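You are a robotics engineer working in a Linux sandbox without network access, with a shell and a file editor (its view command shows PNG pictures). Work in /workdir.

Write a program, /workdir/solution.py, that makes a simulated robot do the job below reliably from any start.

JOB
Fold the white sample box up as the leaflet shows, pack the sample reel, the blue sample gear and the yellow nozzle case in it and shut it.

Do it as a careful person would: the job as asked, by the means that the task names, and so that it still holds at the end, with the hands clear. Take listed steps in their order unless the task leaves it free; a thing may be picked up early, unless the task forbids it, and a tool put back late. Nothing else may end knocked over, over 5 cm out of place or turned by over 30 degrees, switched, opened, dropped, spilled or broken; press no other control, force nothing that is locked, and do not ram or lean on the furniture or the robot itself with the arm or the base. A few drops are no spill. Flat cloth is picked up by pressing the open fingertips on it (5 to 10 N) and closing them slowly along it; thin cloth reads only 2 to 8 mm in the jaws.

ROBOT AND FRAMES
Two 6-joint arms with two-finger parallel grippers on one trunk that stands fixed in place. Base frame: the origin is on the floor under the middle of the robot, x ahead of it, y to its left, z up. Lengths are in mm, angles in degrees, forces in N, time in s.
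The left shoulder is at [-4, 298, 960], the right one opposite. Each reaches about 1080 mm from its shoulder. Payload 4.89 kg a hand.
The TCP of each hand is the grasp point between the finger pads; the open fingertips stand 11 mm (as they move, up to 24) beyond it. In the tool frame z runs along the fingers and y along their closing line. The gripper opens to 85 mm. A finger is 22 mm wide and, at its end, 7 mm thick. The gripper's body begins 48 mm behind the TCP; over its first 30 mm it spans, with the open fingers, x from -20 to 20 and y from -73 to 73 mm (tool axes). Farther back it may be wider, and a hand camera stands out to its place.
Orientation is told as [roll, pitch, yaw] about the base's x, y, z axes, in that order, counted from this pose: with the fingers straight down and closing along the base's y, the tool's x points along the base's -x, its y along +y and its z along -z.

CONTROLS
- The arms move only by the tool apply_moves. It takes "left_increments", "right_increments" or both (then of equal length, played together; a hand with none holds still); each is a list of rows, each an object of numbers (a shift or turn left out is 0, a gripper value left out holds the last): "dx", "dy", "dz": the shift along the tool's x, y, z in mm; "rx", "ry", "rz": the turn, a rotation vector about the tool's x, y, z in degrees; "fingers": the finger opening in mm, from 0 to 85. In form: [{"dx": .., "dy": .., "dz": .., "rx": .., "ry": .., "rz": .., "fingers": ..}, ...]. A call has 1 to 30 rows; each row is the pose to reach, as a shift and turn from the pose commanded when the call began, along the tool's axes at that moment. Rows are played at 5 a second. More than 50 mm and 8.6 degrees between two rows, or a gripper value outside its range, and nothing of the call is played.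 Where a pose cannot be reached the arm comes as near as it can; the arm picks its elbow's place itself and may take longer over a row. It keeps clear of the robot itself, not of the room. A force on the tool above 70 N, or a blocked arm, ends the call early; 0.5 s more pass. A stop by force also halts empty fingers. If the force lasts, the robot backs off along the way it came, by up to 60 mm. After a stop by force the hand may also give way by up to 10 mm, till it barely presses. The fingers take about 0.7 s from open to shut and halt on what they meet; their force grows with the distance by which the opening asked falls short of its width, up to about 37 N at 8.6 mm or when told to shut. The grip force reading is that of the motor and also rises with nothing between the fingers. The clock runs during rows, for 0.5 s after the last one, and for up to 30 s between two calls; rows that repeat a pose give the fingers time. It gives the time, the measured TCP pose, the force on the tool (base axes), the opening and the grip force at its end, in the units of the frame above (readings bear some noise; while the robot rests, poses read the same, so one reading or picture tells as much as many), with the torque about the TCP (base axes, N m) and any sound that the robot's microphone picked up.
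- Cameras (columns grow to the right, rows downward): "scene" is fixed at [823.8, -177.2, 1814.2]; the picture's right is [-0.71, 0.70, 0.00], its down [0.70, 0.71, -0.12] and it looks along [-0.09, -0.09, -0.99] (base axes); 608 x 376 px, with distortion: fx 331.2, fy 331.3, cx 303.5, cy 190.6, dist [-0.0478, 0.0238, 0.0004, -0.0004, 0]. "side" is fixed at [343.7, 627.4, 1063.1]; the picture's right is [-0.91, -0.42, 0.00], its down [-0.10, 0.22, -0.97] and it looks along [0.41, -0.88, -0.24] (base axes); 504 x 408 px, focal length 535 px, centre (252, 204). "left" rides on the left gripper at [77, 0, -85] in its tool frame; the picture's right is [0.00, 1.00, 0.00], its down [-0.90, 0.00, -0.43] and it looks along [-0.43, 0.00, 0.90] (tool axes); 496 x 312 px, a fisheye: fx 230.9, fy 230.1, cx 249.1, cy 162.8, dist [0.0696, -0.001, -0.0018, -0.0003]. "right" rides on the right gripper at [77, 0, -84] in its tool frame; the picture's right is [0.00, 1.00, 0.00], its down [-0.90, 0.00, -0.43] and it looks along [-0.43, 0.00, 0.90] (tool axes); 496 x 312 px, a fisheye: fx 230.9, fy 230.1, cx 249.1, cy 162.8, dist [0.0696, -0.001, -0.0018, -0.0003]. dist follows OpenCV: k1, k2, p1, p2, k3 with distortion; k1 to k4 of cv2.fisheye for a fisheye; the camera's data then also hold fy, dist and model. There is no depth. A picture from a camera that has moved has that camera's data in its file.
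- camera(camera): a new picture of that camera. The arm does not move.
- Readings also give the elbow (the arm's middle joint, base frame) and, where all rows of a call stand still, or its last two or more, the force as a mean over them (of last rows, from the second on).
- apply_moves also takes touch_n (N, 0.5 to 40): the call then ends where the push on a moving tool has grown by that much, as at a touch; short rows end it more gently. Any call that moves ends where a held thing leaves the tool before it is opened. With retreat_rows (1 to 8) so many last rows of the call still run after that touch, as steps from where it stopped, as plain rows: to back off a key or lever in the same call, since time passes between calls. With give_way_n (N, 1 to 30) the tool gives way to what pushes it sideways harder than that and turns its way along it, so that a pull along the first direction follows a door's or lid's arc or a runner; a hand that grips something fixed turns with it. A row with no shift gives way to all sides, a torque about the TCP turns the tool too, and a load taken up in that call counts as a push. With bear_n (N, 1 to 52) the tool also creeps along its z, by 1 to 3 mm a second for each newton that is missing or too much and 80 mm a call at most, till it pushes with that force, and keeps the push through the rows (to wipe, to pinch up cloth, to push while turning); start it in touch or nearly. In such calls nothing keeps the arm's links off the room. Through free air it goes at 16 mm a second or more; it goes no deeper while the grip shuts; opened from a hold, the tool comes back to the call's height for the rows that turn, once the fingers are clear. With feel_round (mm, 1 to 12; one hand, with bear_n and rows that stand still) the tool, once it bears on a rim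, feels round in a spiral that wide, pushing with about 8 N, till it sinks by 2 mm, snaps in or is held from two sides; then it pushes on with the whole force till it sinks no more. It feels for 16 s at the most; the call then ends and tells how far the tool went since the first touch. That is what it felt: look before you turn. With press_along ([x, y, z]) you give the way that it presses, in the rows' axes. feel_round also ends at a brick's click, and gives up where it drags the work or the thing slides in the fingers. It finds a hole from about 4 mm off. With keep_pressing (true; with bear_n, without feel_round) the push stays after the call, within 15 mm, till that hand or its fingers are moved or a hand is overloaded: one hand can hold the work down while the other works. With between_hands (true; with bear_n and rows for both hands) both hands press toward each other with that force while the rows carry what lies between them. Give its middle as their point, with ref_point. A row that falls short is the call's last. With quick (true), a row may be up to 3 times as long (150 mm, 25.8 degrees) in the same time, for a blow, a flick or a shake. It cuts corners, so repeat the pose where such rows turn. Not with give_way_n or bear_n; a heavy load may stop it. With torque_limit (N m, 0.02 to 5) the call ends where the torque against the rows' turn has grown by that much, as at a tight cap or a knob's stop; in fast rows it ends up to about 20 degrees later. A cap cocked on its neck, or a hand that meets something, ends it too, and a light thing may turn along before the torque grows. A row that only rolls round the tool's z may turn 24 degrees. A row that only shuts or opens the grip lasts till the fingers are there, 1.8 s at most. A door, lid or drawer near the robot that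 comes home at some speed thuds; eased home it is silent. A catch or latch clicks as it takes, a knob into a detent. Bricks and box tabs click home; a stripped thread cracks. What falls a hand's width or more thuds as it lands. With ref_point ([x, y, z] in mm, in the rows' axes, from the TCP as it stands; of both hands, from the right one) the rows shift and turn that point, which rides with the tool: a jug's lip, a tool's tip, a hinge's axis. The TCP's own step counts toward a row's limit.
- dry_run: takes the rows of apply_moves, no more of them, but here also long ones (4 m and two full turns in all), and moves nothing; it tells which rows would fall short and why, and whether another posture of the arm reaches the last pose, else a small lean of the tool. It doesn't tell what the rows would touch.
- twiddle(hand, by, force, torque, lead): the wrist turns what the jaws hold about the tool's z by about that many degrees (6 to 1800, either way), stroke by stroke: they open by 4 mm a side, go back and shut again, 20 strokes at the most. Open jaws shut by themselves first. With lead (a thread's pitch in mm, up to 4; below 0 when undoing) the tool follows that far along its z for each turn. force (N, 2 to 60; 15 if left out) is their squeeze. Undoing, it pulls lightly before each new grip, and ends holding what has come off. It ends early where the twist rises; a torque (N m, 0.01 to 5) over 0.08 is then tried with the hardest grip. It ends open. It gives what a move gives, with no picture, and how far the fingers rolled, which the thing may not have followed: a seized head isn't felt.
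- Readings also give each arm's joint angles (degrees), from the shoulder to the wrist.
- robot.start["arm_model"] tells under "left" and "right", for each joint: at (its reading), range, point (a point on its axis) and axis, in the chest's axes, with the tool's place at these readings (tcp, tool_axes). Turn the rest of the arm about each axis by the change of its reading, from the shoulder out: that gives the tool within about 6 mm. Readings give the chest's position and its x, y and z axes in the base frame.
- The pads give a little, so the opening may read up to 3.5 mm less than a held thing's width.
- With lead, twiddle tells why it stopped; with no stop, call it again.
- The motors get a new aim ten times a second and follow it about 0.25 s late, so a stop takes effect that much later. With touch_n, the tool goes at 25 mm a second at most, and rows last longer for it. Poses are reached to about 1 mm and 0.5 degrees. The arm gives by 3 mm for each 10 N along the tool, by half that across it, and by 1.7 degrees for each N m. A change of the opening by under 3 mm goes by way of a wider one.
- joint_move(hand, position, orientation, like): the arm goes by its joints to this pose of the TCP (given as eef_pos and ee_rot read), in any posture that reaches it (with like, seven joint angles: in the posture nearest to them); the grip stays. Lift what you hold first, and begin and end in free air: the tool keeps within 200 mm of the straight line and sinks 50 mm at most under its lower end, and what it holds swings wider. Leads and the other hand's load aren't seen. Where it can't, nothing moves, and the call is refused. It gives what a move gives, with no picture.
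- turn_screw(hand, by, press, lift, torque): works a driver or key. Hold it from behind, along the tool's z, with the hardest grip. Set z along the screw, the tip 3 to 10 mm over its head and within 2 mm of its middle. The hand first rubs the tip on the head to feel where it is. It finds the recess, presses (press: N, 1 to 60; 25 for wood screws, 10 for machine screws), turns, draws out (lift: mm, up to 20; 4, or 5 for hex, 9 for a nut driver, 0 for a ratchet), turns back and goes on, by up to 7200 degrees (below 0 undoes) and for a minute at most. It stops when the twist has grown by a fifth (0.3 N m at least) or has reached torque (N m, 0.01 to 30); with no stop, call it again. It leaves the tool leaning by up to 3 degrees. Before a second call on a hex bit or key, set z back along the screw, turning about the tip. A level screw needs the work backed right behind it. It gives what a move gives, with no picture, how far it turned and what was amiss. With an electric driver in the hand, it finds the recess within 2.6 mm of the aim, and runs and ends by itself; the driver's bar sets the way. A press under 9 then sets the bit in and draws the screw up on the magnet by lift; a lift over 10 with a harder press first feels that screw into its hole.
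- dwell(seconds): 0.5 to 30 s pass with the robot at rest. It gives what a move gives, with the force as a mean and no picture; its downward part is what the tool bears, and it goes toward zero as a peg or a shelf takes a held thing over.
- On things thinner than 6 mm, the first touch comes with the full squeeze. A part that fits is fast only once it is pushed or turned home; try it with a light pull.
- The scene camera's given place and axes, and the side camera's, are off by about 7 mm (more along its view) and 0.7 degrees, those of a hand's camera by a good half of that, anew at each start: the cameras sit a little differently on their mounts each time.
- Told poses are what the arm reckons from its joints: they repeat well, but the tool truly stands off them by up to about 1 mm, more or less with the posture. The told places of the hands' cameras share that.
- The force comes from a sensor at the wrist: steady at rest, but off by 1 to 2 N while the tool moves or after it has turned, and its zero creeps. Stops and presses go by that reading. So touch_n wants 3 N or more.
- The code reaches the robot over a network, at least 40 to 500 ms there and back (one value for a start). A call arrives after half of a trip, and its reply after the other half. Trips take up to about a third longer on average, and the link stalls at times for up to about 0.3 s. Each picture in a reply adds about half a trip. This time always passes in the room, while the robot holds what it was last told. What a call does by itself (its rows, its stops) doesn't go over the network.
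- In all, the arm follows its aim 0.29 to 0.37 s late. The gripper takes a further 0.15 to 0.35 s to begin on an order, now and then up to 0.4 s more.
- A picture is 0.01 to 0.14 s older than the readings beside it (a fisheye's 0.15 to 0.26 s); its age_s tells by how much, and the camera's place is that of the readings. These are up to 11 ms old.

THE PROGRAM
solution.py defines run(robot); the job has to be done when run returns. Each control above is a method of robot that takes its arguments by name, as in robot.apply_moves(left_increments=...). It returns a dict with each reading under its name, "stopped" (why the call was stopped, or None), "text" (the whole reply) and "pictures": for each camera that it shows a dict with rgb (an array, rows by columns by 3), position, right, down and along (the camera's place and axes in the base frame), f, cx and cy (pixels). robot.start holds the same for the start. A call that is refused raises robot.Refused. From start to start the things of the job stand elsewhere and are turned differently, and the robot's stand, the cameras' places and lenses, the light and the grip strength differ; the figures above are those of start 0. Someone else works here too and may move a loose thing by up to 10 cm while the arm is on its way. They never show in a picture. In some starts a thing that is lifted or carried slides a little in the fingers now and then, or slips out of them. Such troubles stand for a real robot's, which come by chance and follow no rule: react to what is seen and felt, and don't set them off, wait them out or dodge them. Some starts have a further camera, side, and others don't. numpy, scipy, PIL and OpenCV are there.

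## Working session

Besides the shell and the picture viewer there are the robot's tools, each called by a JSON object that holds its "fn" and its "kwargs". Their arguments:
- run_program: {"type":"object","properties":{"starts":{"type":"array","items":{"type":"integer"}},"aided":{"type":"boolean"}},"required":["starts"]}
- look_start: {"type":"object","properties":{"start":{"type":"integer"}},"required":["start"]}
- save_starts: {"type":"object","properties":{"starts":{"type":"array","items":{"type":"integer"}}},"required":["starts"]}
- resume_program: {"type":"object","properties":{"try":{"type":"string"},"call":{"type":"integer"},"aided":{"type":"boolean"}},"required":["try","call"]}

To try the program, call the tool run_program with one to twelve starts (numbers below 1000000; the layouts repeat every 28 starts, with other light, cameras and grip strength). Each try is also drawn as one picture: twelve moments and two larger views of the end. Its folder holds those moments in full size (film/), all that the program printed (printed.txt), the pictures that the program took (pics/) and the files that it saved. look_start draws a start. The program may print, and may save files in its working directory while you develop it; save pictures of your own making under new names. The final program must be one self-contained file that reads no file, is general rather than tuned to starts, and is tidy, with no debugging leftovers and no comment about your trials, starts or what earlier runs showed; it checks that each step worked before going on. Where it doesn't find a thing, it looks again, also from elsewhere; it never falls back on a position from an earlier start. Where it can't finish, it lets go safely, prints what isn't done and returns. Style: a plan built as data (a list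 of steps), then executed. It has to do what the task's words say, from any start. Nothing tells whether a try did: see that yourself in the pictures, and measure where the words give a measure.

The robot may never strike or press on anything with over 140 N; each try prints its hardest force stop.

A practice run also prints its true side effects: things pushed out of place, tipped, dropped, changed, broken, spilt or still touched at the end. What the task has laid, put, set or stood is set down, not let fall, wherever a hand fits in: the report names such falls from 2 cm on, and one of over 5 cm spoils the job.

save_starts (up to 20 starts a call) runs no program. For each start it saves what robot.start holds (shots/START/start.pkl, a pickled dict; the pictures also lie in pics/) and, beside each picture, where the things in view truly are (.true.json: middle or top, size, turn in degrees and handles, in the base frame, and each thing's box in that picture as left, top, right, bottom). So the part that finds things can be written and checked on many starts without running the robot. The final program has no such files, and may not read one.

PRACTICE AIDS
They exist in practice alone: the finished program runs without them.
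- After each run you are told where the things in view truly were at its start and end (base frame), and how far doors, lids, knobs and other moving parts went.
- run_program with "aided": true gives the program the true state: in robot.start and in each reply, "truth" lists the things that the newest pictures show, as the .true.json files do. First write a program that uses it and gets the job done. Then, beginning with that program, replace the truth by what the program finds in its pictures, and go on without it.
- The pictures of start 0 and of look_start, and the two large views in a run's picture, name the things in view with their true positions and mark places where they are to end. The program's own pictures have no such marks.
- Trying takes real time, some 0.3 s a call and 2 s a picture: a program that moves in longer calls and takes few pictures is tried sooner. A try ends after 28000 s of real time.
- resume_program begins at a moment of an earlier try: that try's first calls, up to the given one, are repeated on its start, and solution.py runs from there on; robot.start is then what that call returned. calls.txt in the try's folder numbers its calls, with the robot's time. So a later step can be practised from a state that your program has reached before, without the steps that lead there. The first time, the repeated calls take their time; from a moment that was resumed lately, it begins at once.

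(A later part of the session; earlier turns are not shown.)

```bash
cd /workdir && cat src/60*.py src/65*.py src/70*.py
```

```text
# ---------------------------------------------------------------- the work place

Hold = namedtuple("Hold", "hand y axes watch_y")
UPRIGHT = attitude()
OTHER = {LEFT: RIGHT, RIGHT: LEFT}
RIGHTMOST_Y = -390                   # farther right, the upright right arm may meet a wall
ARM_BASE = {LEFT: vec(60, 420, 0), RIGHT: vec(60, -420, 0)}
VIEW_HEIGHT = 195
VIEW_REACH = 870                     # from an arm's base, with the hand at that height
EDGE_TO_BOX = 100                    # the near side and wing stand out over the table's edge
WORK_Y = 75                          # both arms reach all of the box here
FREE_DEPTH = 220                     # farther from the table's edge, the leaflet may be in the way
CORNER = 11                          # half the width of a fingertip


class Job:
    """What is known of the box, the table and the samples, and the moves that all steps share."""

    def __init__(self, robot):
        self.arms = Arms(robot)
        self.box = None
        self.edge = None
        self.leaflet = None
        self.placed = False
        self.holding = None
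        self.watcher = None
        self.folded = set()
        self.samples = {}
        self.carried = None

    def to_base(self, point):
        origin, axes = box_frame(self.box)
        return origin + axes @ point

    def to_box(self, point):
        origin, axes = box_frame(self.box)
        return (point - origin) @ axes

    def work_place(self):
        return vec(self.edge + EDGE_TO_BOX, WORK_Y, self.box["z"])

    def misplacement(self):
        """How far the box is from the work place; below 1 it lies well."""
        x, y, _ = box_frame(self.box)[0] - self.work_place()
        return max(abs(x) / 10, abs(y) / 25, abs(wrap(self.box["yaw"])) / 3)

    def pose(self, point, axes=UPRIGHT, opening=0, at=(0, 0)):
        """The pose that puts the spot at (tool x, y) of the fingertips on a point of the box frame."""
        return tip_pose(self.to_base(point), box_frame(self.box)[1] @ axes, opening, at)

    def tip(self, hand, at=(0, 0)):
        return self.to_box(tip_of(self.arms.measured(hand), at))

    def rise(self, hand, height, **options):
        if self.tip(hand)[2] < height - 5:
            self.arms.shift(hand, (height - self.tip(hand)[2]) * Z, **{"step": 25, **options})
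        self.arms.settle(hand)

    def clear_height(self, *poses):
        """How high the fingertips have to be to pass over the box between these poses."""
        ends = [pose.position[1] for pose in poses]
        _, y, z = (np.concatenate(box_rims(self.box)) - self.box["z"] * Z).T
        return z[(y > min(ends) - 50) & (y < max(ends) + 50)].max(initial=70) + 30

    def travel(self, hand, goal, height=None, **options):
        """Go to a pose through free air, with the fingertips at least this high on the way."""
        watcher, self.watcher = self.watcher, None
        if watcher == OTHER[hand]:
            self.stand_by(watcher)
        height = height or self.clear_height(self.arms.aim[hand], goal)
        self.rise(hand, height, **options)
        start = self.arms.aim[hand]
        above = shifted(goal, max(self.box["z"] + height - tip_of(goal)[2], 0) * Z)
        detour = [shifted(pose, min(self.edge + FREE_DEPTH - pose.position[0], 0) * X) for pose in (start, above)]
        far = abs(goal.position[1] - start.position[1]) > 60
        self.arms.go(hand, *(detour if far else ()), above, goal, **options)
        self.arms.settle(hand)

    def hover(self, hand, x, y):
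        base = ARM_BASE[hand]
        x = min(x, base[0] + np.sqrt(max(VIEW_REACH ** 2 - (y - base[1]) ** 2, 0)))
        self.travel(hand, tip_pose(vec(x, y, self.box["z"] + VIEW_HEIGHT), UPRIGHT, 0))

    def stand_by(self, hand):
        y = WORK_Y + 405 if hand == LEFT else max(min(self.box["y"], WORK_Y) - 275, RIGHTMOST_Y)
        self.hover(hand, self.edge + EDGE_TO_BOX, y)

    def match_box(self, guess, shots, panel):
        """The box as the pictures show it, starting from a guess, and how well they bear that out."""
        def refined(box):
            slack = {"x": 10, "y": 10, "yaw": 3, **{name: 3 for name in FLAT if box[name] not in (0, 90)}}
            fit = max((fit_box(box, shots, slack, first_reach=reach) for reach in (3, 6, 14, 30)),
                      key=lambda fit: agreement(fit, shots))
            return fit, {**guess, **{key: fit[key] for key in ("x", "y", "yaw", panel) if key}}
        fit, box = refined(guess)
        if panel:
            fit, box = refined({**box, panel: likeliest_angle(fit, shots, panel)})
        return box, share_seen(fit, shots)

    def guesses(self, shots):
        """How the box may lie, the likeliest first: as last seen, in another state, or anywhere in view."""
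        states = [self.box] + other_states(self.box)
        yield from states
        for shot, state in product(self.arms.shoot("scene") + shots, states):
            yield fit_box(search_box(state, shot, [state["z"]]), [shot], {"x": 20, "y": 20, "yaw": 5})

    def recognise_box(self, shots, panel):
        best, best_share = None, 0.6
        for guess in self.guesses(shots):
            box, share = self.match_box(guess, shots, panel)
            if share > 0.75:
                return box
            if share > best_share:
                best, best_share = box, share
        if best is None:
            raise StepFailed("the box does not look as it should")
        return best

    def look(self, hand, y, panel=None):
        """Measure from above where the box lies and how far a panel is folded.  Returns the picture."""
        for _ in range(3):
            viewpoint = self.to_base(y * Y)
            self.hover(hand, min(viewpoint[0] + 15, self.edge + FREE_DEPTH), viewpoint[1])
            self.watcher = hand
            shots = self.arms.shoot(hand)
            self.box.update(self.recognise_box(shots, panel))
            if self.placed and self.misplacement() > 3:
                raise StepFailed("the box has moved from its place")
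            if np.linalg.norm(self.to_base(y * Y) - viewpoint) < 25:
                return shots[0]
        raise StepFailed("the box does not lie still")

    def confirm(self, hand, y, panel, angle, tolerance):
        """Check by sight that a panel is folded to about this angle."""
        self.box[panel] = angle
        self.look(hand, y, panel)
        if self.box[panel] < angle - tolerance:
            raise StepFailed(f"the {panel} stands at {self.box[panel]:.0f} degrees instead of about {angle}")

    def let_go(self):
        if self.holding:
            hand, self.holding = self.holding.hand, None
            self.arms.shift(hand, 35 * Z)
            self.arms.settle(hand)
            self.stand_by(hand)

    def hold(self, hold):
        """See that the box is pinned to the table in this way.  Returns the free hand."""
        hand, free = hold.hand, OTHER[hold.hand]
        if self.holding is hold and self.arms.force(hand)[2] > 15:
            return free
        self.let_go()
        self.stand_by(free)
        self.travel(hand, self.pose((0, hold.y, 85), hold.axes))
        self.look(free, hold.watch_y)
        self.arms.go(hand, self.pose((0, hold.y, 75), hold.axes))
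        self.arms.shift(hand, -85 * Z, step=5, touch_n=4)
        if self.tip(hand)[2] > 12:
            raise StepFailed("the holding hand met something above the card")
        self.arms.press(hand, 30, keep_pressing=True)
        self.look(free, hold.watch_y)
        if np.linalg.norm(self.tip(hand)[:2] - (0, hold.y)) > 10:
            raise StepFailed("the box is not held at the right spot")
        self.holding = hold
        return free


# ---------------------------------------------------------------- handling the samples

WRIST_REACH = 890                    # from the arm's base, seen from above
ROOM_Y = -570                        # there may be a wall to the right of this
CARRY_HEIGHT = 30
OVER_WALLS = HEIGHT + 18
SURVEY_SPOTS = [(130, -330), (250, -380), (20, -350), (150, -80)]    # depth from the table's edge, base y


def survey(job, samples):
    """Look over the table, from one place after another, till these samples are seen clearly."""
    found = {}
    for depth, y in SURVEY_SPOTS:
        job.hover(RIGHT, job.edge + depth, y)
        for shot, sample in product(job.arms.shoot(RIGHT, "scene"), samples):
            seen = spot_sample(sample, shot, job.box["z"], (job.edge - 20, -680), (job.edge + 650, 350))
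            if seen and (sample not in found or seen.score > found[sample].score):
                found[sample] = seen
        if all(sample in found and found[sample].score > 0.8 for sample in samples):
            break
    job.samples.update(found)
    for sample in samples:
        if sample not in found:
            raise StepFailed(f"the {sample.name} is nowhere to be seen")


def grasp_pose(job, sample):
    """The most upright grip that is within reach and clear of the wall, the leaflet, the box and other samples."""
    seen = job.samples[sample]
    others = [other.centre for kind, other in job.samples.items() if kind is not sample]
    walls = np.concatenate(box_rims(job.box))
    walls = walls[walls[:, 2] > job.box["z"] + 15]
    handy = np.degrees(np.arctan2(seen.centre[1], seen.centre[0] - 300))
    room = min(ROOM_Y, seen.centre[1] - 75)

    def awkwardness(grip):
        (yaw, width), lean = grip
        axes = turn(Z, yaw) @ attitude(0, X, lean)
        wrist, camera = seen.centre - 266 * axes[:, 2], seen.centre + axes @ (85, 0, -120)
        forearm_y = 0.82 * seen.centre[1] - 246 + 0.82 * (wrist - seen.centre)[1]
        excess = [np.linalg.norm((wrist - ARM_BASE[RIGHT])[:2]) - WRIST_REACH, room - forearm_y, room + 30 - camera[1]]
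        for side in (-1, 1):
            finger = seen.centre + side * (width / 2 + 18) * axes[:, 1]
            excess += [room + 30 - finger[1]] + [50 - np.linalg.norm(finger - other) for other in others]
            excess += [35 - np.linalg.norm((walls - finger)[:, :2], axis=1).min(initial=99)]
        centres, radii = zip(*hand_spheres(seen.centre + 8 * Z, axes, width + 26))
        excess += [45 - min(job.leaflet.query(centres)[0] - radii)]
        return (np.maximum(excess, 0).sum() + 0.5 * abs(lean) + 0.04 * abs(yaw - handy)
                + 5 * (lean != 0 or width != sample.width))

    if sample.round:
        grips = [(yaw, sample.width) for yaw in range(-120, 121, 10)]
    else:
        grips = [(handy + wrap(seen.yaw + quarter - handy, 180), width)
                 for quarter, width in ((0, sample.width), (90, sample.length))]
    (yaw, width), lean = min(product(grips, range(-36, 37, 3)), key=awkwardness)
    lowest = vec(*seen.centre[:2], job.box["z"] + 4 + CORNER * sind(abs(lean)))
    return tip_pose(lowest, turn(Z, yaw) @ attitude(0, X, lean), width)


def take(job, sample, grasp, play):
    """Come down on the sample with the fingers this much wider than it, grip it and lift it a little."""
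    arms, astride = job.arms, grasp._replace(opening=grasp.opening + play)
    job.travel(RIGHT, shifted(astride, 65 * Z))
    arms.go(RIGHT, astride, step=5, touch_n=4)
    if arms.measured(RIGHT).position[2] > grasp.position[2] + 5:
        raise StepFailed(f"the fingers met something on the way down to the {sample.name}")
    if abs(arms.grip(RIGHT, 0) - grasp.opening) > 4:
        raise StepFailed(f"the {sample.name} is not squarely in the fingers")
    job.carried = sample
    job.rise(RIGHT, CARRY_HEIGHT, carrying=True)


def pick_up(job, sample):
    """Look at the sample from close by and take it off the table.  Returns the grip."""
    for _ in range(5):
        expected, grasp = job.samples[sample].centre, grasp_pose(job, sample)
        aslant = (35 + 100 * grasp.axes[2, 0]) * grasp.axes[:, 0]    # so that the sample's side shows too
        job.travel(RIGHT, shifted(grasp, 105 * Z + aslant)._replace(opening=80))
        seen = spot_sample(sample, job.arms.shoot(RIGHT)[0], job.box["z"], expected - 150, expected + 150)
        if seen is None:
            survey(job, [sample])
            continue
        job.samples[sample] = seen
        if np.linalg.norm(seen.centre - expected) < 12:
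            grasp = grasp_pose(job, sample)
            take(job, sample, grasp, 26)
            return grasp
    raise StepFailed(f"the {sample.name} cannot be made out from close by")


def set_down(job, sample, highest):
    """Lower the held sample till it stands, let go and draw the hand out."""
    arms = job.arms
    touched = arms.shift(RIGHT, -(job.tip(RIGHT)[2] + 12) * Z, step=3, touch_n=3, carrying=True)
    if not touched or job.tip(RIGHT)[2] > highest:
        raise StepFailed(f"the {sample.name} found no place to stand")
    arms.grip(RIGHT, arms.measured(RIGHT).opening + 9)
    job.carried = None
    job.samples[sample] = job.samples[sample]._replace(centre=job.to_base((*job.tip(RIGHT)[:2], sample.height / 2)))
    job.rise(RIGHT, 100)


def park(job, sample):
    """Put the held sample on a free spot that is easy to reach."""
    others = [other.centre for kind, other in job.samples.items() if kind is not sample]
    obstacles = KDTree(np.vstack(others + box_rims(job.box)))
    spots = level_grid((job.edge + 60, RIGHTMOST_Y), (job.edge + FREE_DEPTH + 1, -240), job.box["z"], 10).reshape(-1, 3)
    spot = spots[np.argmax(np.minimum(obstacles.query(spots)[0], job.leaflet.query(spots)[0] - 50))]
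    over_box = job.folded and job.tip(RIGHT)[1] > -HALF_DEPTH - 40
    job.travel(RIGHT, tip_pose(spot + CARRY_HEIGHT * Z, job.arms.aim[RIGHT].axes, 0),
               OVER_WALLS if over_box else CARRY_HEIGHT, step=25, carrying=True)
    set_down(job, sample, CARRY_HEIGHT)


# ---------------------------------------------------------------- steps: getting ready

BLANK_MIDDLE = vec(0, 40, 0)
EASY_X = 700                         # up to here the raised hands reach with any yaw


def find_blank(job):
    """Find the flat blank, the table's edge and the leaflet, from other places if need be."""
    arms = job.arms
    arms.mounts.clear()
    slack = {"x": 20, "y": 20, "z": 30, "yaw": 5}
    for spread in (0, 150, 150):
        if spread:
            arms.shift(LEFT, vec(0, spread, 30))
        shots = arms.shoot("scene", *HANDS)
        for shot in shots:
            box = fit_box(search_box({**FLAT, "z": 0, "tipped": 0}, shot, span(615, 890, 25)), [shot], slack)
            if share_seen(box, [shot]) > 0.75:
                job.box = fit_box(box, shots, slack, calibrate=True)
                job.edge = find_table_edge(job.box, shots)
                job.leaflet = KDTree(find_leaflet(job.box, shots))
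                return
    raise StepFailed("the flat box is nowhere to be seen")


def in_the_way(job, sample):
    """Whether the sample lies on the blank or where the blank is going to slide."""
    start = np.concatenate(box_rims(job.box))
    end = start + job.work_place() + BLANK_MIDDLE - job.to_base(BLANK_MIDDLE)
    swept = cv2.convexHull(np.float32(np.r_[start, end])[:, :2].copy())
    return cv2.pointPolygonTest(swept, tuple(job.samples[sample].centre[:2]), True) > -(sample.length / 2 + 6)


def clear_the_way(job):
    job.stand_by(LEFT)
    for _ in range(len(SAMPLES) + 2):
        survey(job, SAMPLES)
        obstacle = next((sample for sample in SAMPLES if in_the_way(job, sample)), None)
        if obstacle is None:
            return
        pick_up(job, obstacle)
        park(job, obstacle)
    raise StepFailed("a sample still lies in the blank's way")


def calibrate_cameras(job):
    """Feel how high the table is, then see the blank from several sides with each hand and correct the
    cameras' mounts till the views agree."""
    arms, shots = job.arms, []
    find_blank(job)
    job.travel(RIGHT, tip_pose(job.to_base(70 * Z), UPRIGHT, 0))
    if not arms.shift(RIGHT, -95 * Z, step=4, touch_n=3):
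        raise StepFailed("the fingers did not reach the card")
    job.box["z"] += job.tip(RIGHT)[2] - CARD
    x, y, z = np.minimum(job.to_base(BLANK_MIDDLE), (EASY_X, np.inf, np.inf))
    for hand in (RIGHT, LEFT):
        for yaw, height in (80, 130), (80, 250), (-80, 250), (-80, 130), (0, VIEW_HEIGHT):
            job.travel(hand, tip_pose(vec(x, y, z + height), attitude(yaw), 0))
            shots += arms.shoot(hand)
        job.stand_by(hand)
    job.box = fit_box(job.box, shots + arms.shoot("scene"), {"x": 10, "y": 10, "yaw": 3}, calibrate=True)
    if min(share_seen(job.box, [shot]) for shot in shots) < 0.75:
        raise StepFailed("the views of the blank do not agree")


def move_by_side(job, yaw, stations):
    """Pinch an upright side with the left hand, turned by yaw, and take the box through these states."""
    arms, x = job.arms, -HALF_WIDTH if "near side" in job.folded else HALF_WIDTH

    def astride(box, z, opening):
        origin, axes = floor_frame(box)
        return tip_pose(origin + axes @ (x, 0, z), axes @ attitude(yaw), opening)

    job.travel(LEFT, astride(job.box, 70, 36))
    if arms.go(LEFT, astride(job.box, 25, 36), step=5, touch_n=4):
        raise StepFailed("the fingers do not get astride the side")
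    arms.grip(LEFT, 0)
    job.box.update(stations[-1])
    arms.go(LEFT, *[astride({**job.box, **station}, 24, 0) for station in stations], step=20)
    arms.grip(LEFT, 36)
    arms.go(LEFT, astride(job.box, 70, 36), step=15)


def slide_to_work_place(job):
    twist = -wrap(job.box["yaw"])
    middle = job.work_place() + BLANK_MIDDLE
    pivot = middle - 20 * X * (abs(twist) > 50)
    move_by_side(job, np.copysign(90, twist),
                 [dict(zip("xy", place - turn(Z, yaw) @ BLANK_MIDDLE), yaw=yaw)
                  for place, yaw in [(pivot, yaw) for yaw in span(-twist, 0, 7)] + [(middle, 0)]])


def bring_to_work_place(job, tolerance=1):
    job.placed = False
    job.let_go()
    for _ in range(4):
        job.look(LEFT, BLANK_MIDDLE[1])
        if job.misplacement() < tolerance:
            job.placed = True
            return
        job.stand_by(RIGHT)
        slide_to_work_place(job)
    raise StepFailed("the box does not follow the fingers")
```

```bash
cd /workdir && cat src/75*.py src/80*.py src/90*.py
```

```text
# ---------------------------------------------------------------- steps: folding

RIGHT_ON_FLOOR = Hold(RIGHT, -30, attitude(90, -Y, 35), watch_y=100)
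RIGHT_ON_FLOOR_REVERSED = Hold(RIGHT, 30, attitude(-90, Y, 35), watch_y=-100)
LEFT_ON_FLOOR = Hold(LEFT, 10, attitude(-90, Y, 35), watch_y=-135)
RIGHT_ON_LID = Hold(RIGHT, 146, attitude(-90, -Y, 31), watch_y=270)
SETTING_TIME = 10                    # seconds that a crease is held so that it keeps its bend
EAR_SPLAY = -12                      # the ears bend outward as their side is pressed over

Fold = namedtuple("Fold", "panel hold along length yaw peak rest seconds lean", defaults=[SETTING_TIME, 0])


def feel_edge(job, hand, place, outward, length, z):
    """Creep along the table toward a panel's edge till it pushes back."""
    arms = job.arms
    before, outward = arms.force(hand), box_frame(job.box)[1] @ outward
    arms.go(hand, place(length + 5, z), place(length + 2, z))
    for radius in np.arange(length, length - 6, -1.5):
        arms.go(hand, *[place(radius, z)] * 3)
        if (arms.force(hand) - before) @ (outward - 0.6 * Z) > 2.5:
            break


def fold_panel(job, fold):
    """Lift a panel by its edge with the side of the shut fingers, and bend it past the angle that it is to keep."""
    arms, panel, hand = job.arms, PANELS[fold.panel], job.hold(fold.hold)
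    outward, length = panel.outward, fold.length
    axes = attitude(fold.yaw, -outward, 3)
    corner = (-CORNER * np.sign(axes[:, 0] @ outward), 0)
    crease = outward * panel.hinge + fold.along * Y

    def place(radius, height, lean=0):
        return job.pose(crease + radius * outward + height * Z, turn(-X, lean) @ axes, at=corner)

    def lift(angle):
        radius = length - 2 - 0.08 * angle
        return place(radius * cosd(angle), z + radius * sind(angle))

    def push(angle):
        radius, lean = length - 11, np.interp(angle, (60, 90), (0, fold.lean))    # away from the holding hand
        return place(radius * cosd(angle) + sind(angle) - 2, 0.5 + radius * sind(angle) - cosd(angle), lean)

    z, begin = -1.5, np.clip(job.box[fold.panel] - 12, 0, 55)
    job.travel(hand, place(length + 6, 6 + length * sind(begin)))
    if begin == 0:
        arms.go(hand, place(length + 6, -3), step=2, touch_n=3)
        z = max(job.tip(hand, corner)[2] - 1, -2.5)
        feel_edge(job, hand, place, outward, length, z)
        crease = crease + outward * ((job.tip(hand, corner) - crease) @ outward - length)
    arms.go(hand, *map(lift, span(begin + 5, 60, 5)))
    arms.go(hand, *map(push, span(70, fold.peak, 10)))
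    arms.wait(fold.seconds)
    arms.go(hand, *map(push, span(fold.peak, 70, 15)), place(length + 6, 45))
    job.box.update({ear: EAR_SPLAY for ear in FLAT if PANELS[ear].parent == fold.panel})
    job.confirm(hand, fold.hold.watch_y, fold.panel, fold.rest, 15)


def fold_side(job):
    """Fold up a side that still lies flat, the one toward the robot first."""
    reversed_ = abs(wrap(job.box["yaw"])) > 90
    side = next(side for side in ("near side", "far side")[::-1 if reversed_ else 1] if side not in job.folded)
    hold, along, yaw = (RIGHT_ON_FLOOR_REVERSED, -20, 180) if reversed_ else (RIGHT_ON_FLOOR, 20, 0)
    fold_panel(job, Fold(side, hold, along, 53.3, yaw, 152, 89))
    job.folded.add(side)


def fold_ear(job, ear, hold, peak, radius):
    """Swing an ear of an upright side inward, pushing it low down so that the side does not tip."""
    hand = job.hold(hold)
    along, across = PANELS[ear].outward, PANELS[PANELS[ear].parent].outward

    def behind(angle, z=9):
        ahead = -cosd(angle) * across - sind(angle) * along
        point = 82 * across + PANELS[ear].hinge * along + radius * (cosd(angle) * along - sind(angle) * across)
        return job.pose(point - ahead * (1 + np.abs(ahead) @ (CORNER, 6, 0)) + z * Z, attitude(0, along, 30))

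    job.travel(hand, behind(-55))
    job.arms.go(hand, *map(behind, span(-40, peak, 10)), step=25)
    job.arms.go(hand, *map(behind, span(peak, 75, 15)), behind(75, 77), step=25)
    job.box[PANELS[ear].parent] = 85
    job.confirm(hand, hold.watch_y, ear, 85, 25)


def square_sides(job, hand):
    """Nudge both sides upright, so that the front ears lie low enough for the inner wall to pass."""
    for across in (-X, X):
        def beside(distance, z=38):
            return job.pose(across * (distance + CORNER) + vec(0, -40, z))
        job.travel(hand, beside(100), 75)
        job.arms.go(hand, beside(76), step=3, touch_n=3)
        job.arms.go(hand, beside(95), beside(95, 75))
    job.box.update({"near side": 88, "far side": 88})


def on_inner_wall(front, inner, distance, gap):
    """A point just outside the inner wall, with the front wall and the inner wall folded this far."""
    legs = (58, front), (distance, front + inner), (gap, front + inner - 90)
    return -HALF_DEPTH * Y + sum(length * vec(0, -cosd(angle), sind(angle)) for length, angle in legs)


def raise_front_wall(job):
    """Push on the raised inner wall so that it takes the front wall up with it."""
    arms, hand = job.arms, job.hold(LEFT_ON_FLOOR)
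    square_sides(job, hand)

    def place(point):
        return job.pose(point, attitude(90, -Y, 3), at=(-CORNER, 0))

    def push(front, inner):
        return place(on_inner_wall(front, inner, 21, 1) - 0.5 * Z)

    job.travel(hand, place((0, -178, 42)))
    arms.go(hand, place((0, -175, 20)), place((0, -128, 20)), step=10)
    arms.go(hand, *[push(front, np.interp(front, (0, 30, 70), (98, 95, 78))) for front in span(6, 84, 6)])
    arms.go(hand, *[push(84, inner) for inner in (85, 92, 100)])
    arms.go(hand, push(84, 75), push(65, 60), push(45, 45), place((0, -140, 62)), step=10)
    job.confirm(hand, LEFT_ON_FLOOR.watch_y, "front wall", 44, 15)


def roll_inner_wall(job):
    """With one finger of the open right hand, roll the inner wall over the ears and down, till both walls
    are between the fingers."""
    arms = job.arms

    def push(front, inner):
        point = on_inner_wall(front, inner, 24, 2.5) + vec(0, 0.5, -1.4)
        return job.pose(point, attitude(0, -Y, 15), 38, at=(0, 24))

    def straddle(z, opening, lean):
        return job.pose((0, -HALF_DEPTH - 1, z), attitude(0, -Y, lean), opening, at=(0, -opening / 2))

    job.travel(RIGHT, shifted(push(40, 50), -30 * box_frame(job.box)[1][:, 1]))
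    arms.go(RIGHT, *[push(front, np.interp(front, (40, 85), (50, 72))) for front in span(40, 85, 5)], step=8)
    strokes = [push(*angles) for angles in ((85, 85), (85, 97), (88, 107), (90, 117), (90, 125))]
    strokes += [straddle(*place) for place in ((32, 30, 10), (26, 26, 6), (22, 20, 2), (22, 12, 0), (22, 7, 0))]
    job.box.update(FRONT_SPRUNG)
    before = arms.force(RIGHT)
    for pose in strokes:
        arms.go(RIGHT, pose, pose, step=4)
        if (arms.force(RIGHT) - before)[2] > 20:
            raise StepFailed("the inner wall is caught on the ears")
    arms.grip(RIGHT, 18)


def seat_tabs(job):
    """Roll the inner wall in, pinch the double wall and press on its top till the tabs click into their slots."""
    arms = job.arms
    square_sides(job, job.hold(LEFT_ON_FLOOR))
    roll_inner_wall(job)
    arms.go(RIGHT, job.pose((-38, -67.3, 26), attitude(0, -X, 18), 18), step=8)
    arms.grip(RIGHT, 8)
    job.let_go()
    pressing = attitude(-178, X, 10)
    job.travel(LEFT, job.pose((60, 120, 110), attitude(-90)))
    job.travel(LEFT, job.pose((60, 80, 110), pressing))
    arms.go(LEFT, job.pose((40, -66, 68), pressing, at=(CORNER, 0)))
    arms.shift(LEFT, -25 * Z, step=5, touch_n=4)
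    job.box.update(FRONT_LOCKED)
    for force in (20, 24, 28, 32):
        if arms.clicks < 2:
            arms.press(LEFT, force, keep_pressing=True)
            arms.grip(RIGHT, 0)
            arms.grip(RIGHT, 8)
    arms.shift(LEFT, 16 * Z)
    arms.grip(RIGHT, 30)
    job.rise(RIGHT, 100)
    job.travel(LEFT, job.pose((60, 120, 110), attitude(-90)))
    job.stand_by(LEFT)


def unroll_inner_wall(job):
    """Stroke an inner wall that has sprung back half rolled open again, so that it clears the ears."""
    hand, axes = job.hold(LEFT_ON_FLOOR), attitude(90, -Y, 3)
    job.travel(hand, job.pose((0, -42, 14), axes))
    job.arms.go(hand, job.pose((0, -150, 12), axes), step=8)
    job.arms.wait(5)
    job.arms.go(hand, job.pose((0, -190, 45), axes), step=8)
    job.box.update({"wall top": 0, "inner wall": 45})


def lock_front_wall(job):
    if not job.arms.clicks and job.box["wall top"] == FRONT_SPRUNG["wall top"]:
        unroll_inner_wall(job)
        raise_front_wall(job)
    if not job.arms.clicks:
        seat_tabs(job)
    if not job.arms.clicks:
        raise StepFailed("the tabs did not click into their slots")
    job.look(RIGHT, 0)


def on_lid(back, lid, distance, gap=1):
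    """A point just outside the lid, with the back wall and the lid folded this far."""
    legs = (HEIGHT, back), (distance, back + lid), (gap, back + lid - 90)
    return vec(0, HALF_DEPTH, 0.5) + sum(length * vec(0, cosd(angle), sind(angle)) for length, angle in legs)


def behind_lid(job, back, lid, distance=112, lean=55):
    return job.pose(on_lid(back, lid, distance), attitude(-90, Y, lean), at=(-CORNER, 0))


def raise_back_wall(job):
    """Tip the tray by its front wall, get the left fingers under the lid and swing the back wall upright."""
    arms = job.arms
    job.let_go()
    job.look(RIGHT, 0)

    def pinch(tilt, opening, z=28):
        return job.pose(vec(0, -70, 0) + turn(X, tilt) @ (0, 3, z), turn(X, tilt) @ UPRIGHT, opening)

    job.travel(RIGHT, pinch(0, 30, 65))
    if arms.go(RIGHT, pinch(0, 30), step=5, touch_n=4) or not 3 < arms.grip(RIGHT, 0) < 10:
        raise StepFailed("the front wall is not between the fingers")
    job.travel(LEFT, behind_lid(job, 10, 0, 200))
    arms.go(RIGHT, *[pinch(tilt, 0) for tilt in span(4, 20, 4)], carrying=True)
    arms.go(LEFT, behind_lid(job, 14, 0, 100), step=20)
    arms.play({LEFT: [behind_lid(job, 16 + 19 * share, 0, 102 + 10 * share) for share in span(0, 1, 0.25)],
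               RIGHT: [pinch(16 - 16 * share, 0) for share in span(0, 1, 0.25)]})
    arms.go(LEFT, *[behind_lid(job, back, 8) for back in span(40, 90, 5)])
    arms.wait(SETTING_TIME)
    arms.go(LEFT, *[behind_lid(job, back, 0) for back in span(85, 25, 5)], behind_lid(job, 25, 0, 200))
    arms.grip(RIGHT, 30)
    job.stand_by(LEFT)
    job.confirm(RIGHT, 0, "back wall", 40, 12)


def tip_box(job, tipped):
    """Rock the box about its back crease: onto its lid (1), so that the table backs the lid, or onto its floor (0)."""
    job.let_go()
    job.look(LEFT, 100)
    if job.box["tipped"] != tipped:
        move_by_side(job, 90, [{"tipped": share} for share in span(1 - tipped, tipped, 0.08)])
        job.look(LEFT, 100)
    if job.box["tipped"] != tipped:
        raise StepFailed("the box rocked back")


# ---------------------------------------------------------------- steps: packing and shutting

LID_FORCE = 18


def find_in_box(job, sample):
    """Where a sample lies in the box (box frame), or None."""
    shot = job.look(RIGHT, 0)
    middle, half = job.to_base(CARD * Z), vec(HALF_WIDTH, HALF_DEPTH, 0)
    floor = middle[2], middle - half, middle + half
    seen = spot_flange(shot, *floor) if sample is REEL else spot_sample(sample, shot, *floor)
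    return seen and job.to_box(seen.centre)


def fetch(job, sample, x, y, axes):
    """Bring a sample over a place in the box, gripped upright across its width."""
    grasp = pick_up(job, sample)
    if grasp.axes[2, 2] > -cosd(1) or grasp.opening != sample.width:
        park(job, sample)
        pick_up(job, sample)
    job.travel(RIGHT, job.pose((x, -130, CARRY_HEIGHT), axes), CARRY_HEIGHT, step=25, carrying=True)
    job.travel(RIGHT, job.pose((x, y, OVER_WALLS), axes), OVER_WALLS, step=25, carrying=True)


def pack(job, sample, x, y, yaw):
    """Set a sample at its place on the box's floor, clear of where the wings and the flap come down."""
    axes = attitude(yaw)
    for _ in range(4):
        centre = find_in_box(job, sample)
        if centre is None:
            fetch(job, sample, x, y, axes)
        elif np.any(np.abs((centre - (x, y, 0)) @ axes[:, :2]) > (5, 10)):
            take(job, sample, job.pose((*centre[:2], 5), axes, sample.width), 9)
            job.arms.go(RIGHT, job.pose((x, y, CARRY_HEIGHT), axes), step=10, carrying=True)
        else:
            return
        set_down(job, sample, 12)
    raise StepFailed(f"the {sample.name} does not stay at its place")


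def on_lid_crease(job, lid):
    """The left fingertips flat on the lid, right at its crease."""
    return behind_lid(job, 91, lid, 17, min(36, 90 - lid))


def bend_lid_over(job):
    """While the right fingers back the box, raise the lid and roll it forward over its crease."""
    arms = job.arms

    def backing(y):
        return job.pose((0, y, 45), attitude(90, -Y, 50), at=(-CORNER, 0))

    job.travel(RIGHT, backing(-95))
    arms.go(RIGHT, backing(-HALF_DEPTH), step=5)
    job.travel(LEFT, behind_lid(job, 22, 0, 190))
    arms.go(LEFT, *[behind_lid(job, back, 3) for back in span(22, 70, 5)])
    arms.go(LEFT, behind_lid(job, 70, 0, 16), behind_lid(job, 90, 0, 16, 40), step=10)
    arms.go(LEFT, *[on_lid_crease(job, lid) for lid in span(8, 62, 4)])
    arms.press(LEFT, LID_FORCE, keep_pressing=True)
    arms.wait(5)
    arms.go(RIGHT, backing(-110))


def tuck_flap(job):
    """Push the flap inward and down, so that its edge enters behind the front wall, and hold the lid there."""
    arms = job.arms

    def place(point):
        return job.pose(point, attitude(90, -Y, 20), at=(-CORNER, 0))

    def on_flap(lid, flap, gap=1):
        return place(on_lid(90, lid, LID_LENGTH, 0) + turn(X, 90 + lid + flap) @ (0, 28, -gap))

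    arms.go(RIGHT, place((0, -120, 130)), on_flap(62, 60, 25))
    for angles in (62, 62), (62, 75), (63, 88), (64, 100), (66, 107), (70, 104), (74, 100):
        arms.go(RIGHT, on_flap(*angles), step=5)
    arms.press(LEFT, LID_FORCE, *[on_lid_crease(job, lid) for lid in span(62, 78, 2)], keep_pressing=True)
    arms.go(RIGHT, place((0, -80, 66)), step=3)


def shut_lid(job):
    arms = job.arms
    job.look(RIGHT, 0)
    bend_lid_over(job)
    job.box.update(LID_SHUT)
    tuck_flap(job)
    job.travel(RIGHT, job.pose((0, -40, 110), attitude(90, -Y, 10)), 110, step=15)
    arms.go(RIGHT, job.pose((0, -40, HEIGHT + 3), attitude(90, -Y, 10)), step=5, touch_n=12)
    if job.tip(RIGHT)[2] > HEIGHT + 10:
        raise StepFailed("the lid does not go down")
    arms.wait(SETTING_TIME)
    arms.shift(LEFT, 35 * Z)
    job.stand_by(LEFT)
    job.confirm(RIGHT, 40, "lid", 90, 10)
    if find_in_box(job, GEAR) is not None:
        job.box.update(LID_SPRUNG)
        raise StepFailed("the lid sprang open again")
    job.stand_by(RIGHT)


# ---------------------------------------------------------------- the plan

Step = namedtuple("Step", "what action arguments", defaults=[()])
ATTEMPTS = 5

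PLAN = [
    Step("find the blank", find_blank),
    Step("take the samples out of the blank's way", clear_the_way),
    Step("calibrate the cameras", calibrate_cameras),
    Step("fold up the first side", fold_side),
    Step("bring the box to the work place", bring_to_work_place),
    Step("fold up the second side", fold_side),
    Step("fold in the far back ear", fold_ear, ["far back ear", RIGHT_ON_FLOOR, 168, 45]),
    Step("fold in the near back ear", fold_ear, ["near back ear", RIGHT_ON_FLOOR, 168, 45]),
    Step("fold in the far front ear", fold_ear, ["far front ear", LEFT_ON_FLOOR, 165, 48]),
    Step("fold in the near front ear", fold_ear, ["near front ear", LEFT_ON_FLOOR, 165, 48]),
    Step("lift the inner wall", fold_panel, [Fold("inner wall", LEFT_ON_FLOOR, 0, 52, 90, 100, 43, 0.5)]),
    Step("raise the front wall", raise_front_wall),
    Step("lock the front wall", lock_front_wall),
    Step("fold up the back wall", raise_back_wall),
    Step("tip the box onto its lid", tip_box, [1]),
    Step("fold in the flap", fold_panel, [Fold("flap", RIGHT_ON_LID, 0, 46.5, -90, 100, 60, lean=8)]),
    Step("fold in the near wing", fold_panel, [Fold("near wing", RIGHT_ON_LID, 220, 46, 0, 158, 93, lean=12)]),
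    Step("fold in the far wing", fold_panel, [Fold("far wing", RIGHT_ON_LID, 220, 46, 0, 158, 93, lean=12)]),
    Step("tip the box back onto its floor", tip_box, [0]),
    Step("pack the reel", pack, [REEL, -13, -27, -90]),
    Step("pack the gear", pack, [GEAR, -13, 32, 90]),
    Step("pack the nozzle case", pack, [CASE, 42, 4, 0]),
    Step("shut the lid", shut_lid),
]


def back_off(job):
    """Put down what is carried and draw both hands clear of the work."""
    arms = job.arms
    if job.carried and arms.grip(RIGHT, 0) > 10:
        park(job, job.carried)
    job.carried = job.holding = None
    for hand in HANDS:
        if job.tip(hand)[2] < VIEW_HEIGHT - 20:
            if arms.measured(hand).opening > 1:
                arms.grip(hand, min(arms.measured(hand).opening + 15, 85))
            arms.shift(hand, 20 * Z, step=10)
            arms.shift(hand, -40 * arms.aim[hand].axes[:, 2], step=15)
            arms.settle(hand)
    for hand in HANDS:
        job.stand_by(hand)


def attempt(what, action, *arguments):
    try:
        action(*arguments)
        return True
    except StepFailed as failure:
        print(f"Could not {what}: {failure}")
        return False


def recover(job, placed, tipped):
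    """Draw back, and see that a box that was at the work place lies there again as it did."""
    if job.box:
        back_off(job)
    if placed:
        bring_to_work_place(job, tolerance=2.5)
        tip_box(job, tipped)


def carry_out(job, step):
    before = job.placed, job.placed and job.box["tipped"]
    for _ in range(ATTEMPTS):
        if attempt(step.what, step.action, job, *step.arguments):
            return True
        if not any(attempt("get ready again", recover, job, *before) for _ in range(3)):
            break
    return False


def run(robot):
    job = Job(robot)
    for number, step in enumerate(PLAN):
        if not carry_out(job, step):
            print("Not done: " + "; ".join(step.what for step in PLAN[number:]))
            return
    print("The box is folded, packed and shut.")
```

{"fn": "resume_program", "kwargs": {"try": "051_start97", "call": 194, "aided": true}}

```text
start 97: the program ran to its end; ended at 678 s after 152 calls; force stops 0; side effects: none; picture: runs/053_start97/film.png
truly, at the start (base frame, mm): white sample box middle [716.0, 22.0, 741.0], turned -25.0 degrees; sample reel middle [779.0, -300.0, 749.0], turned -14.0 degrees; white sample box inside top [716.0, 23.0, 742.0], turned -25.0 degrees; blue sample gear middle [805.0, -450.0, 748.0], turned -107.0 degrees; yellow nozzle case middle [594.0, -267.0, 748.0], turned -76.0 degrees; white sample box left side middle [618.0, 67.0, 741.0], turned to -0.0 degrees (shut 90.0, open 0.0); white sample box left front ear middle [578.0, -20.0, 741.0], turned to -0.0 degrees (shut 90.0, open 0.0); white sample box front wall middle [675.0, -65.0, 741.0], turned to -0.0 degrees (shut 90.0, open 0.0); white sample box wall top middle [663.0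, -91.0, 741.0], turned to -0.0 degrees (shut 90.0, open 0.0); white sample box left back ear middle [659.0, 154.0, 741.0], turned to 0.0 degrees (shut 90.0, open 0.0); white sample box back wall middle [756.0, 109.0, 741.0], turned to -0.0 degrees (shut 90.0, open 0.0); white sample box inner wall middle [651.0, -117.0, 741.0], turned to -0.0 degrees (shut 90.0, open 0.0); white sample box right side middle [813.0, -23.0, 741.0], turned to -0.0 degrees (shut 90.0, open 0.0); white sample box right front ear middle [772.0, -111.0, 741.0], turned to -0.0 degrees (shut 90.0, open 0.0); white sample box right back ear middle [853.0, 64.0, 741.0], turned to 0.0 degrees (shut 90.0, open 0.0); white sample box left lid wing middle [708.0, 238.0, 741.0], turned to 0.0 degrees (shut 90.0, open 0.0)
truly, at the end (base frame, mm): white sample box middle [623.0, 78.0, 741.0], turned -3.0 degrees; sample reel middle [779.0, -300.0, 749.0], turned -14.0 degrees; white sample box inside top [623.0, 80.0, 742.0], turned -3.0 degrees; blue sample gear middle [805.0, -450.0, 748.0], turned -107.0 degrees; yellow nozzle case middle [594.0, -267.0, 748.0], turned -76.0 degrees; white sample box right back ear middle [679.0, 145.0, 767.0], turned to 85.4 degrees (shut 90.0, open 0.0); white sample box left back ear middle [572.0, 150.0, 769.0], turned to 86.0 degrees (shut 90.0, open 0.0); white sample box back wall middle [628.0, 174.0, 741.0], turned to 0.0 degrees (shut 90.0, open 0.0); white sample box right side middle [704.0, 74.0, 768.0], turned to 90.2 degrees (shut 90.0, open 0.0); white sample box lid middle [633.0, 267.0, 741.0], turned to -0.0 degrees (shut 90.0, open 0.0); white sample box left side middle [540.0, 83.0, 768.0], turned to 86.0 degrees (shut 90.0, open 0.0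); white sample box inner wall middle [617.0, -42.0, 780.0], turned to 68.4 degrees (shut 90.0, open 0.0); white sample box right lid wing middle [731.0, 265.0, 741.0], turned to 0.1 degrees (shut 90.0, open 0.0); white sample box wall top middle [616.0, -45.0, 754.0], turned to 21.2 degrees (shut 90.0, open 0.0); white sample box right front ear middle [671.0, 6.0, 767.0], turned to 84.5 degrees (shut 90.0, open 0.0); white sample box left lid wing middle [535.0, 275.0, 741.0], turned to 0.1 degrees (shut 90.0, open 0.0)
truly, parts that move: white sample box left side turns from 90 (shut) to 0 (open) degrees: -0 at the start, -0 to 91.1 on the way, 86 at the end; white sample box left front ear turns from 90 (shut) to 0 (open) degrees: -0 at the start, -0 to 93.5 on the way, 85.8 at the end; white sample box front wall turns from 90 (shut) to 0 (open) degrees: -0 at the start, -0.1 to 90.5 on the way, 12.2 at the end; white sample box wall top turns from 90 (shut) to 0 (open) degrees: -0 at the start, -0 to 53.5 on the way, 21.2 at the end; white sample box left back ear turns from 90 (shut) to 0 (open) degrees: 0 at the start, 0 to 86.8 on the way, 86 at the end; white sample box back wall turns from 90 (shut) to 0 (open) degrees: -0 at the start, -1.6 to 2.2 on the way, 0 at the end; white sample box inner wall turns from 90 (shut) to 0 (open) degrees: -0 at the start, -0 to 138.4 on the way, 68.4 at the end; white sample box right side turns from 90 (shut) to 0 (open) degrees: -0 at the start, -0 to 91.5 on the way, 90.2 at the end
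Could not lock the front wall: fake 1
Could not lock the front wall: the front wall stands at 17 degrees instead of about 44
Could not lock the front wall: the tabs did not click into their slots
FAILED 12
```

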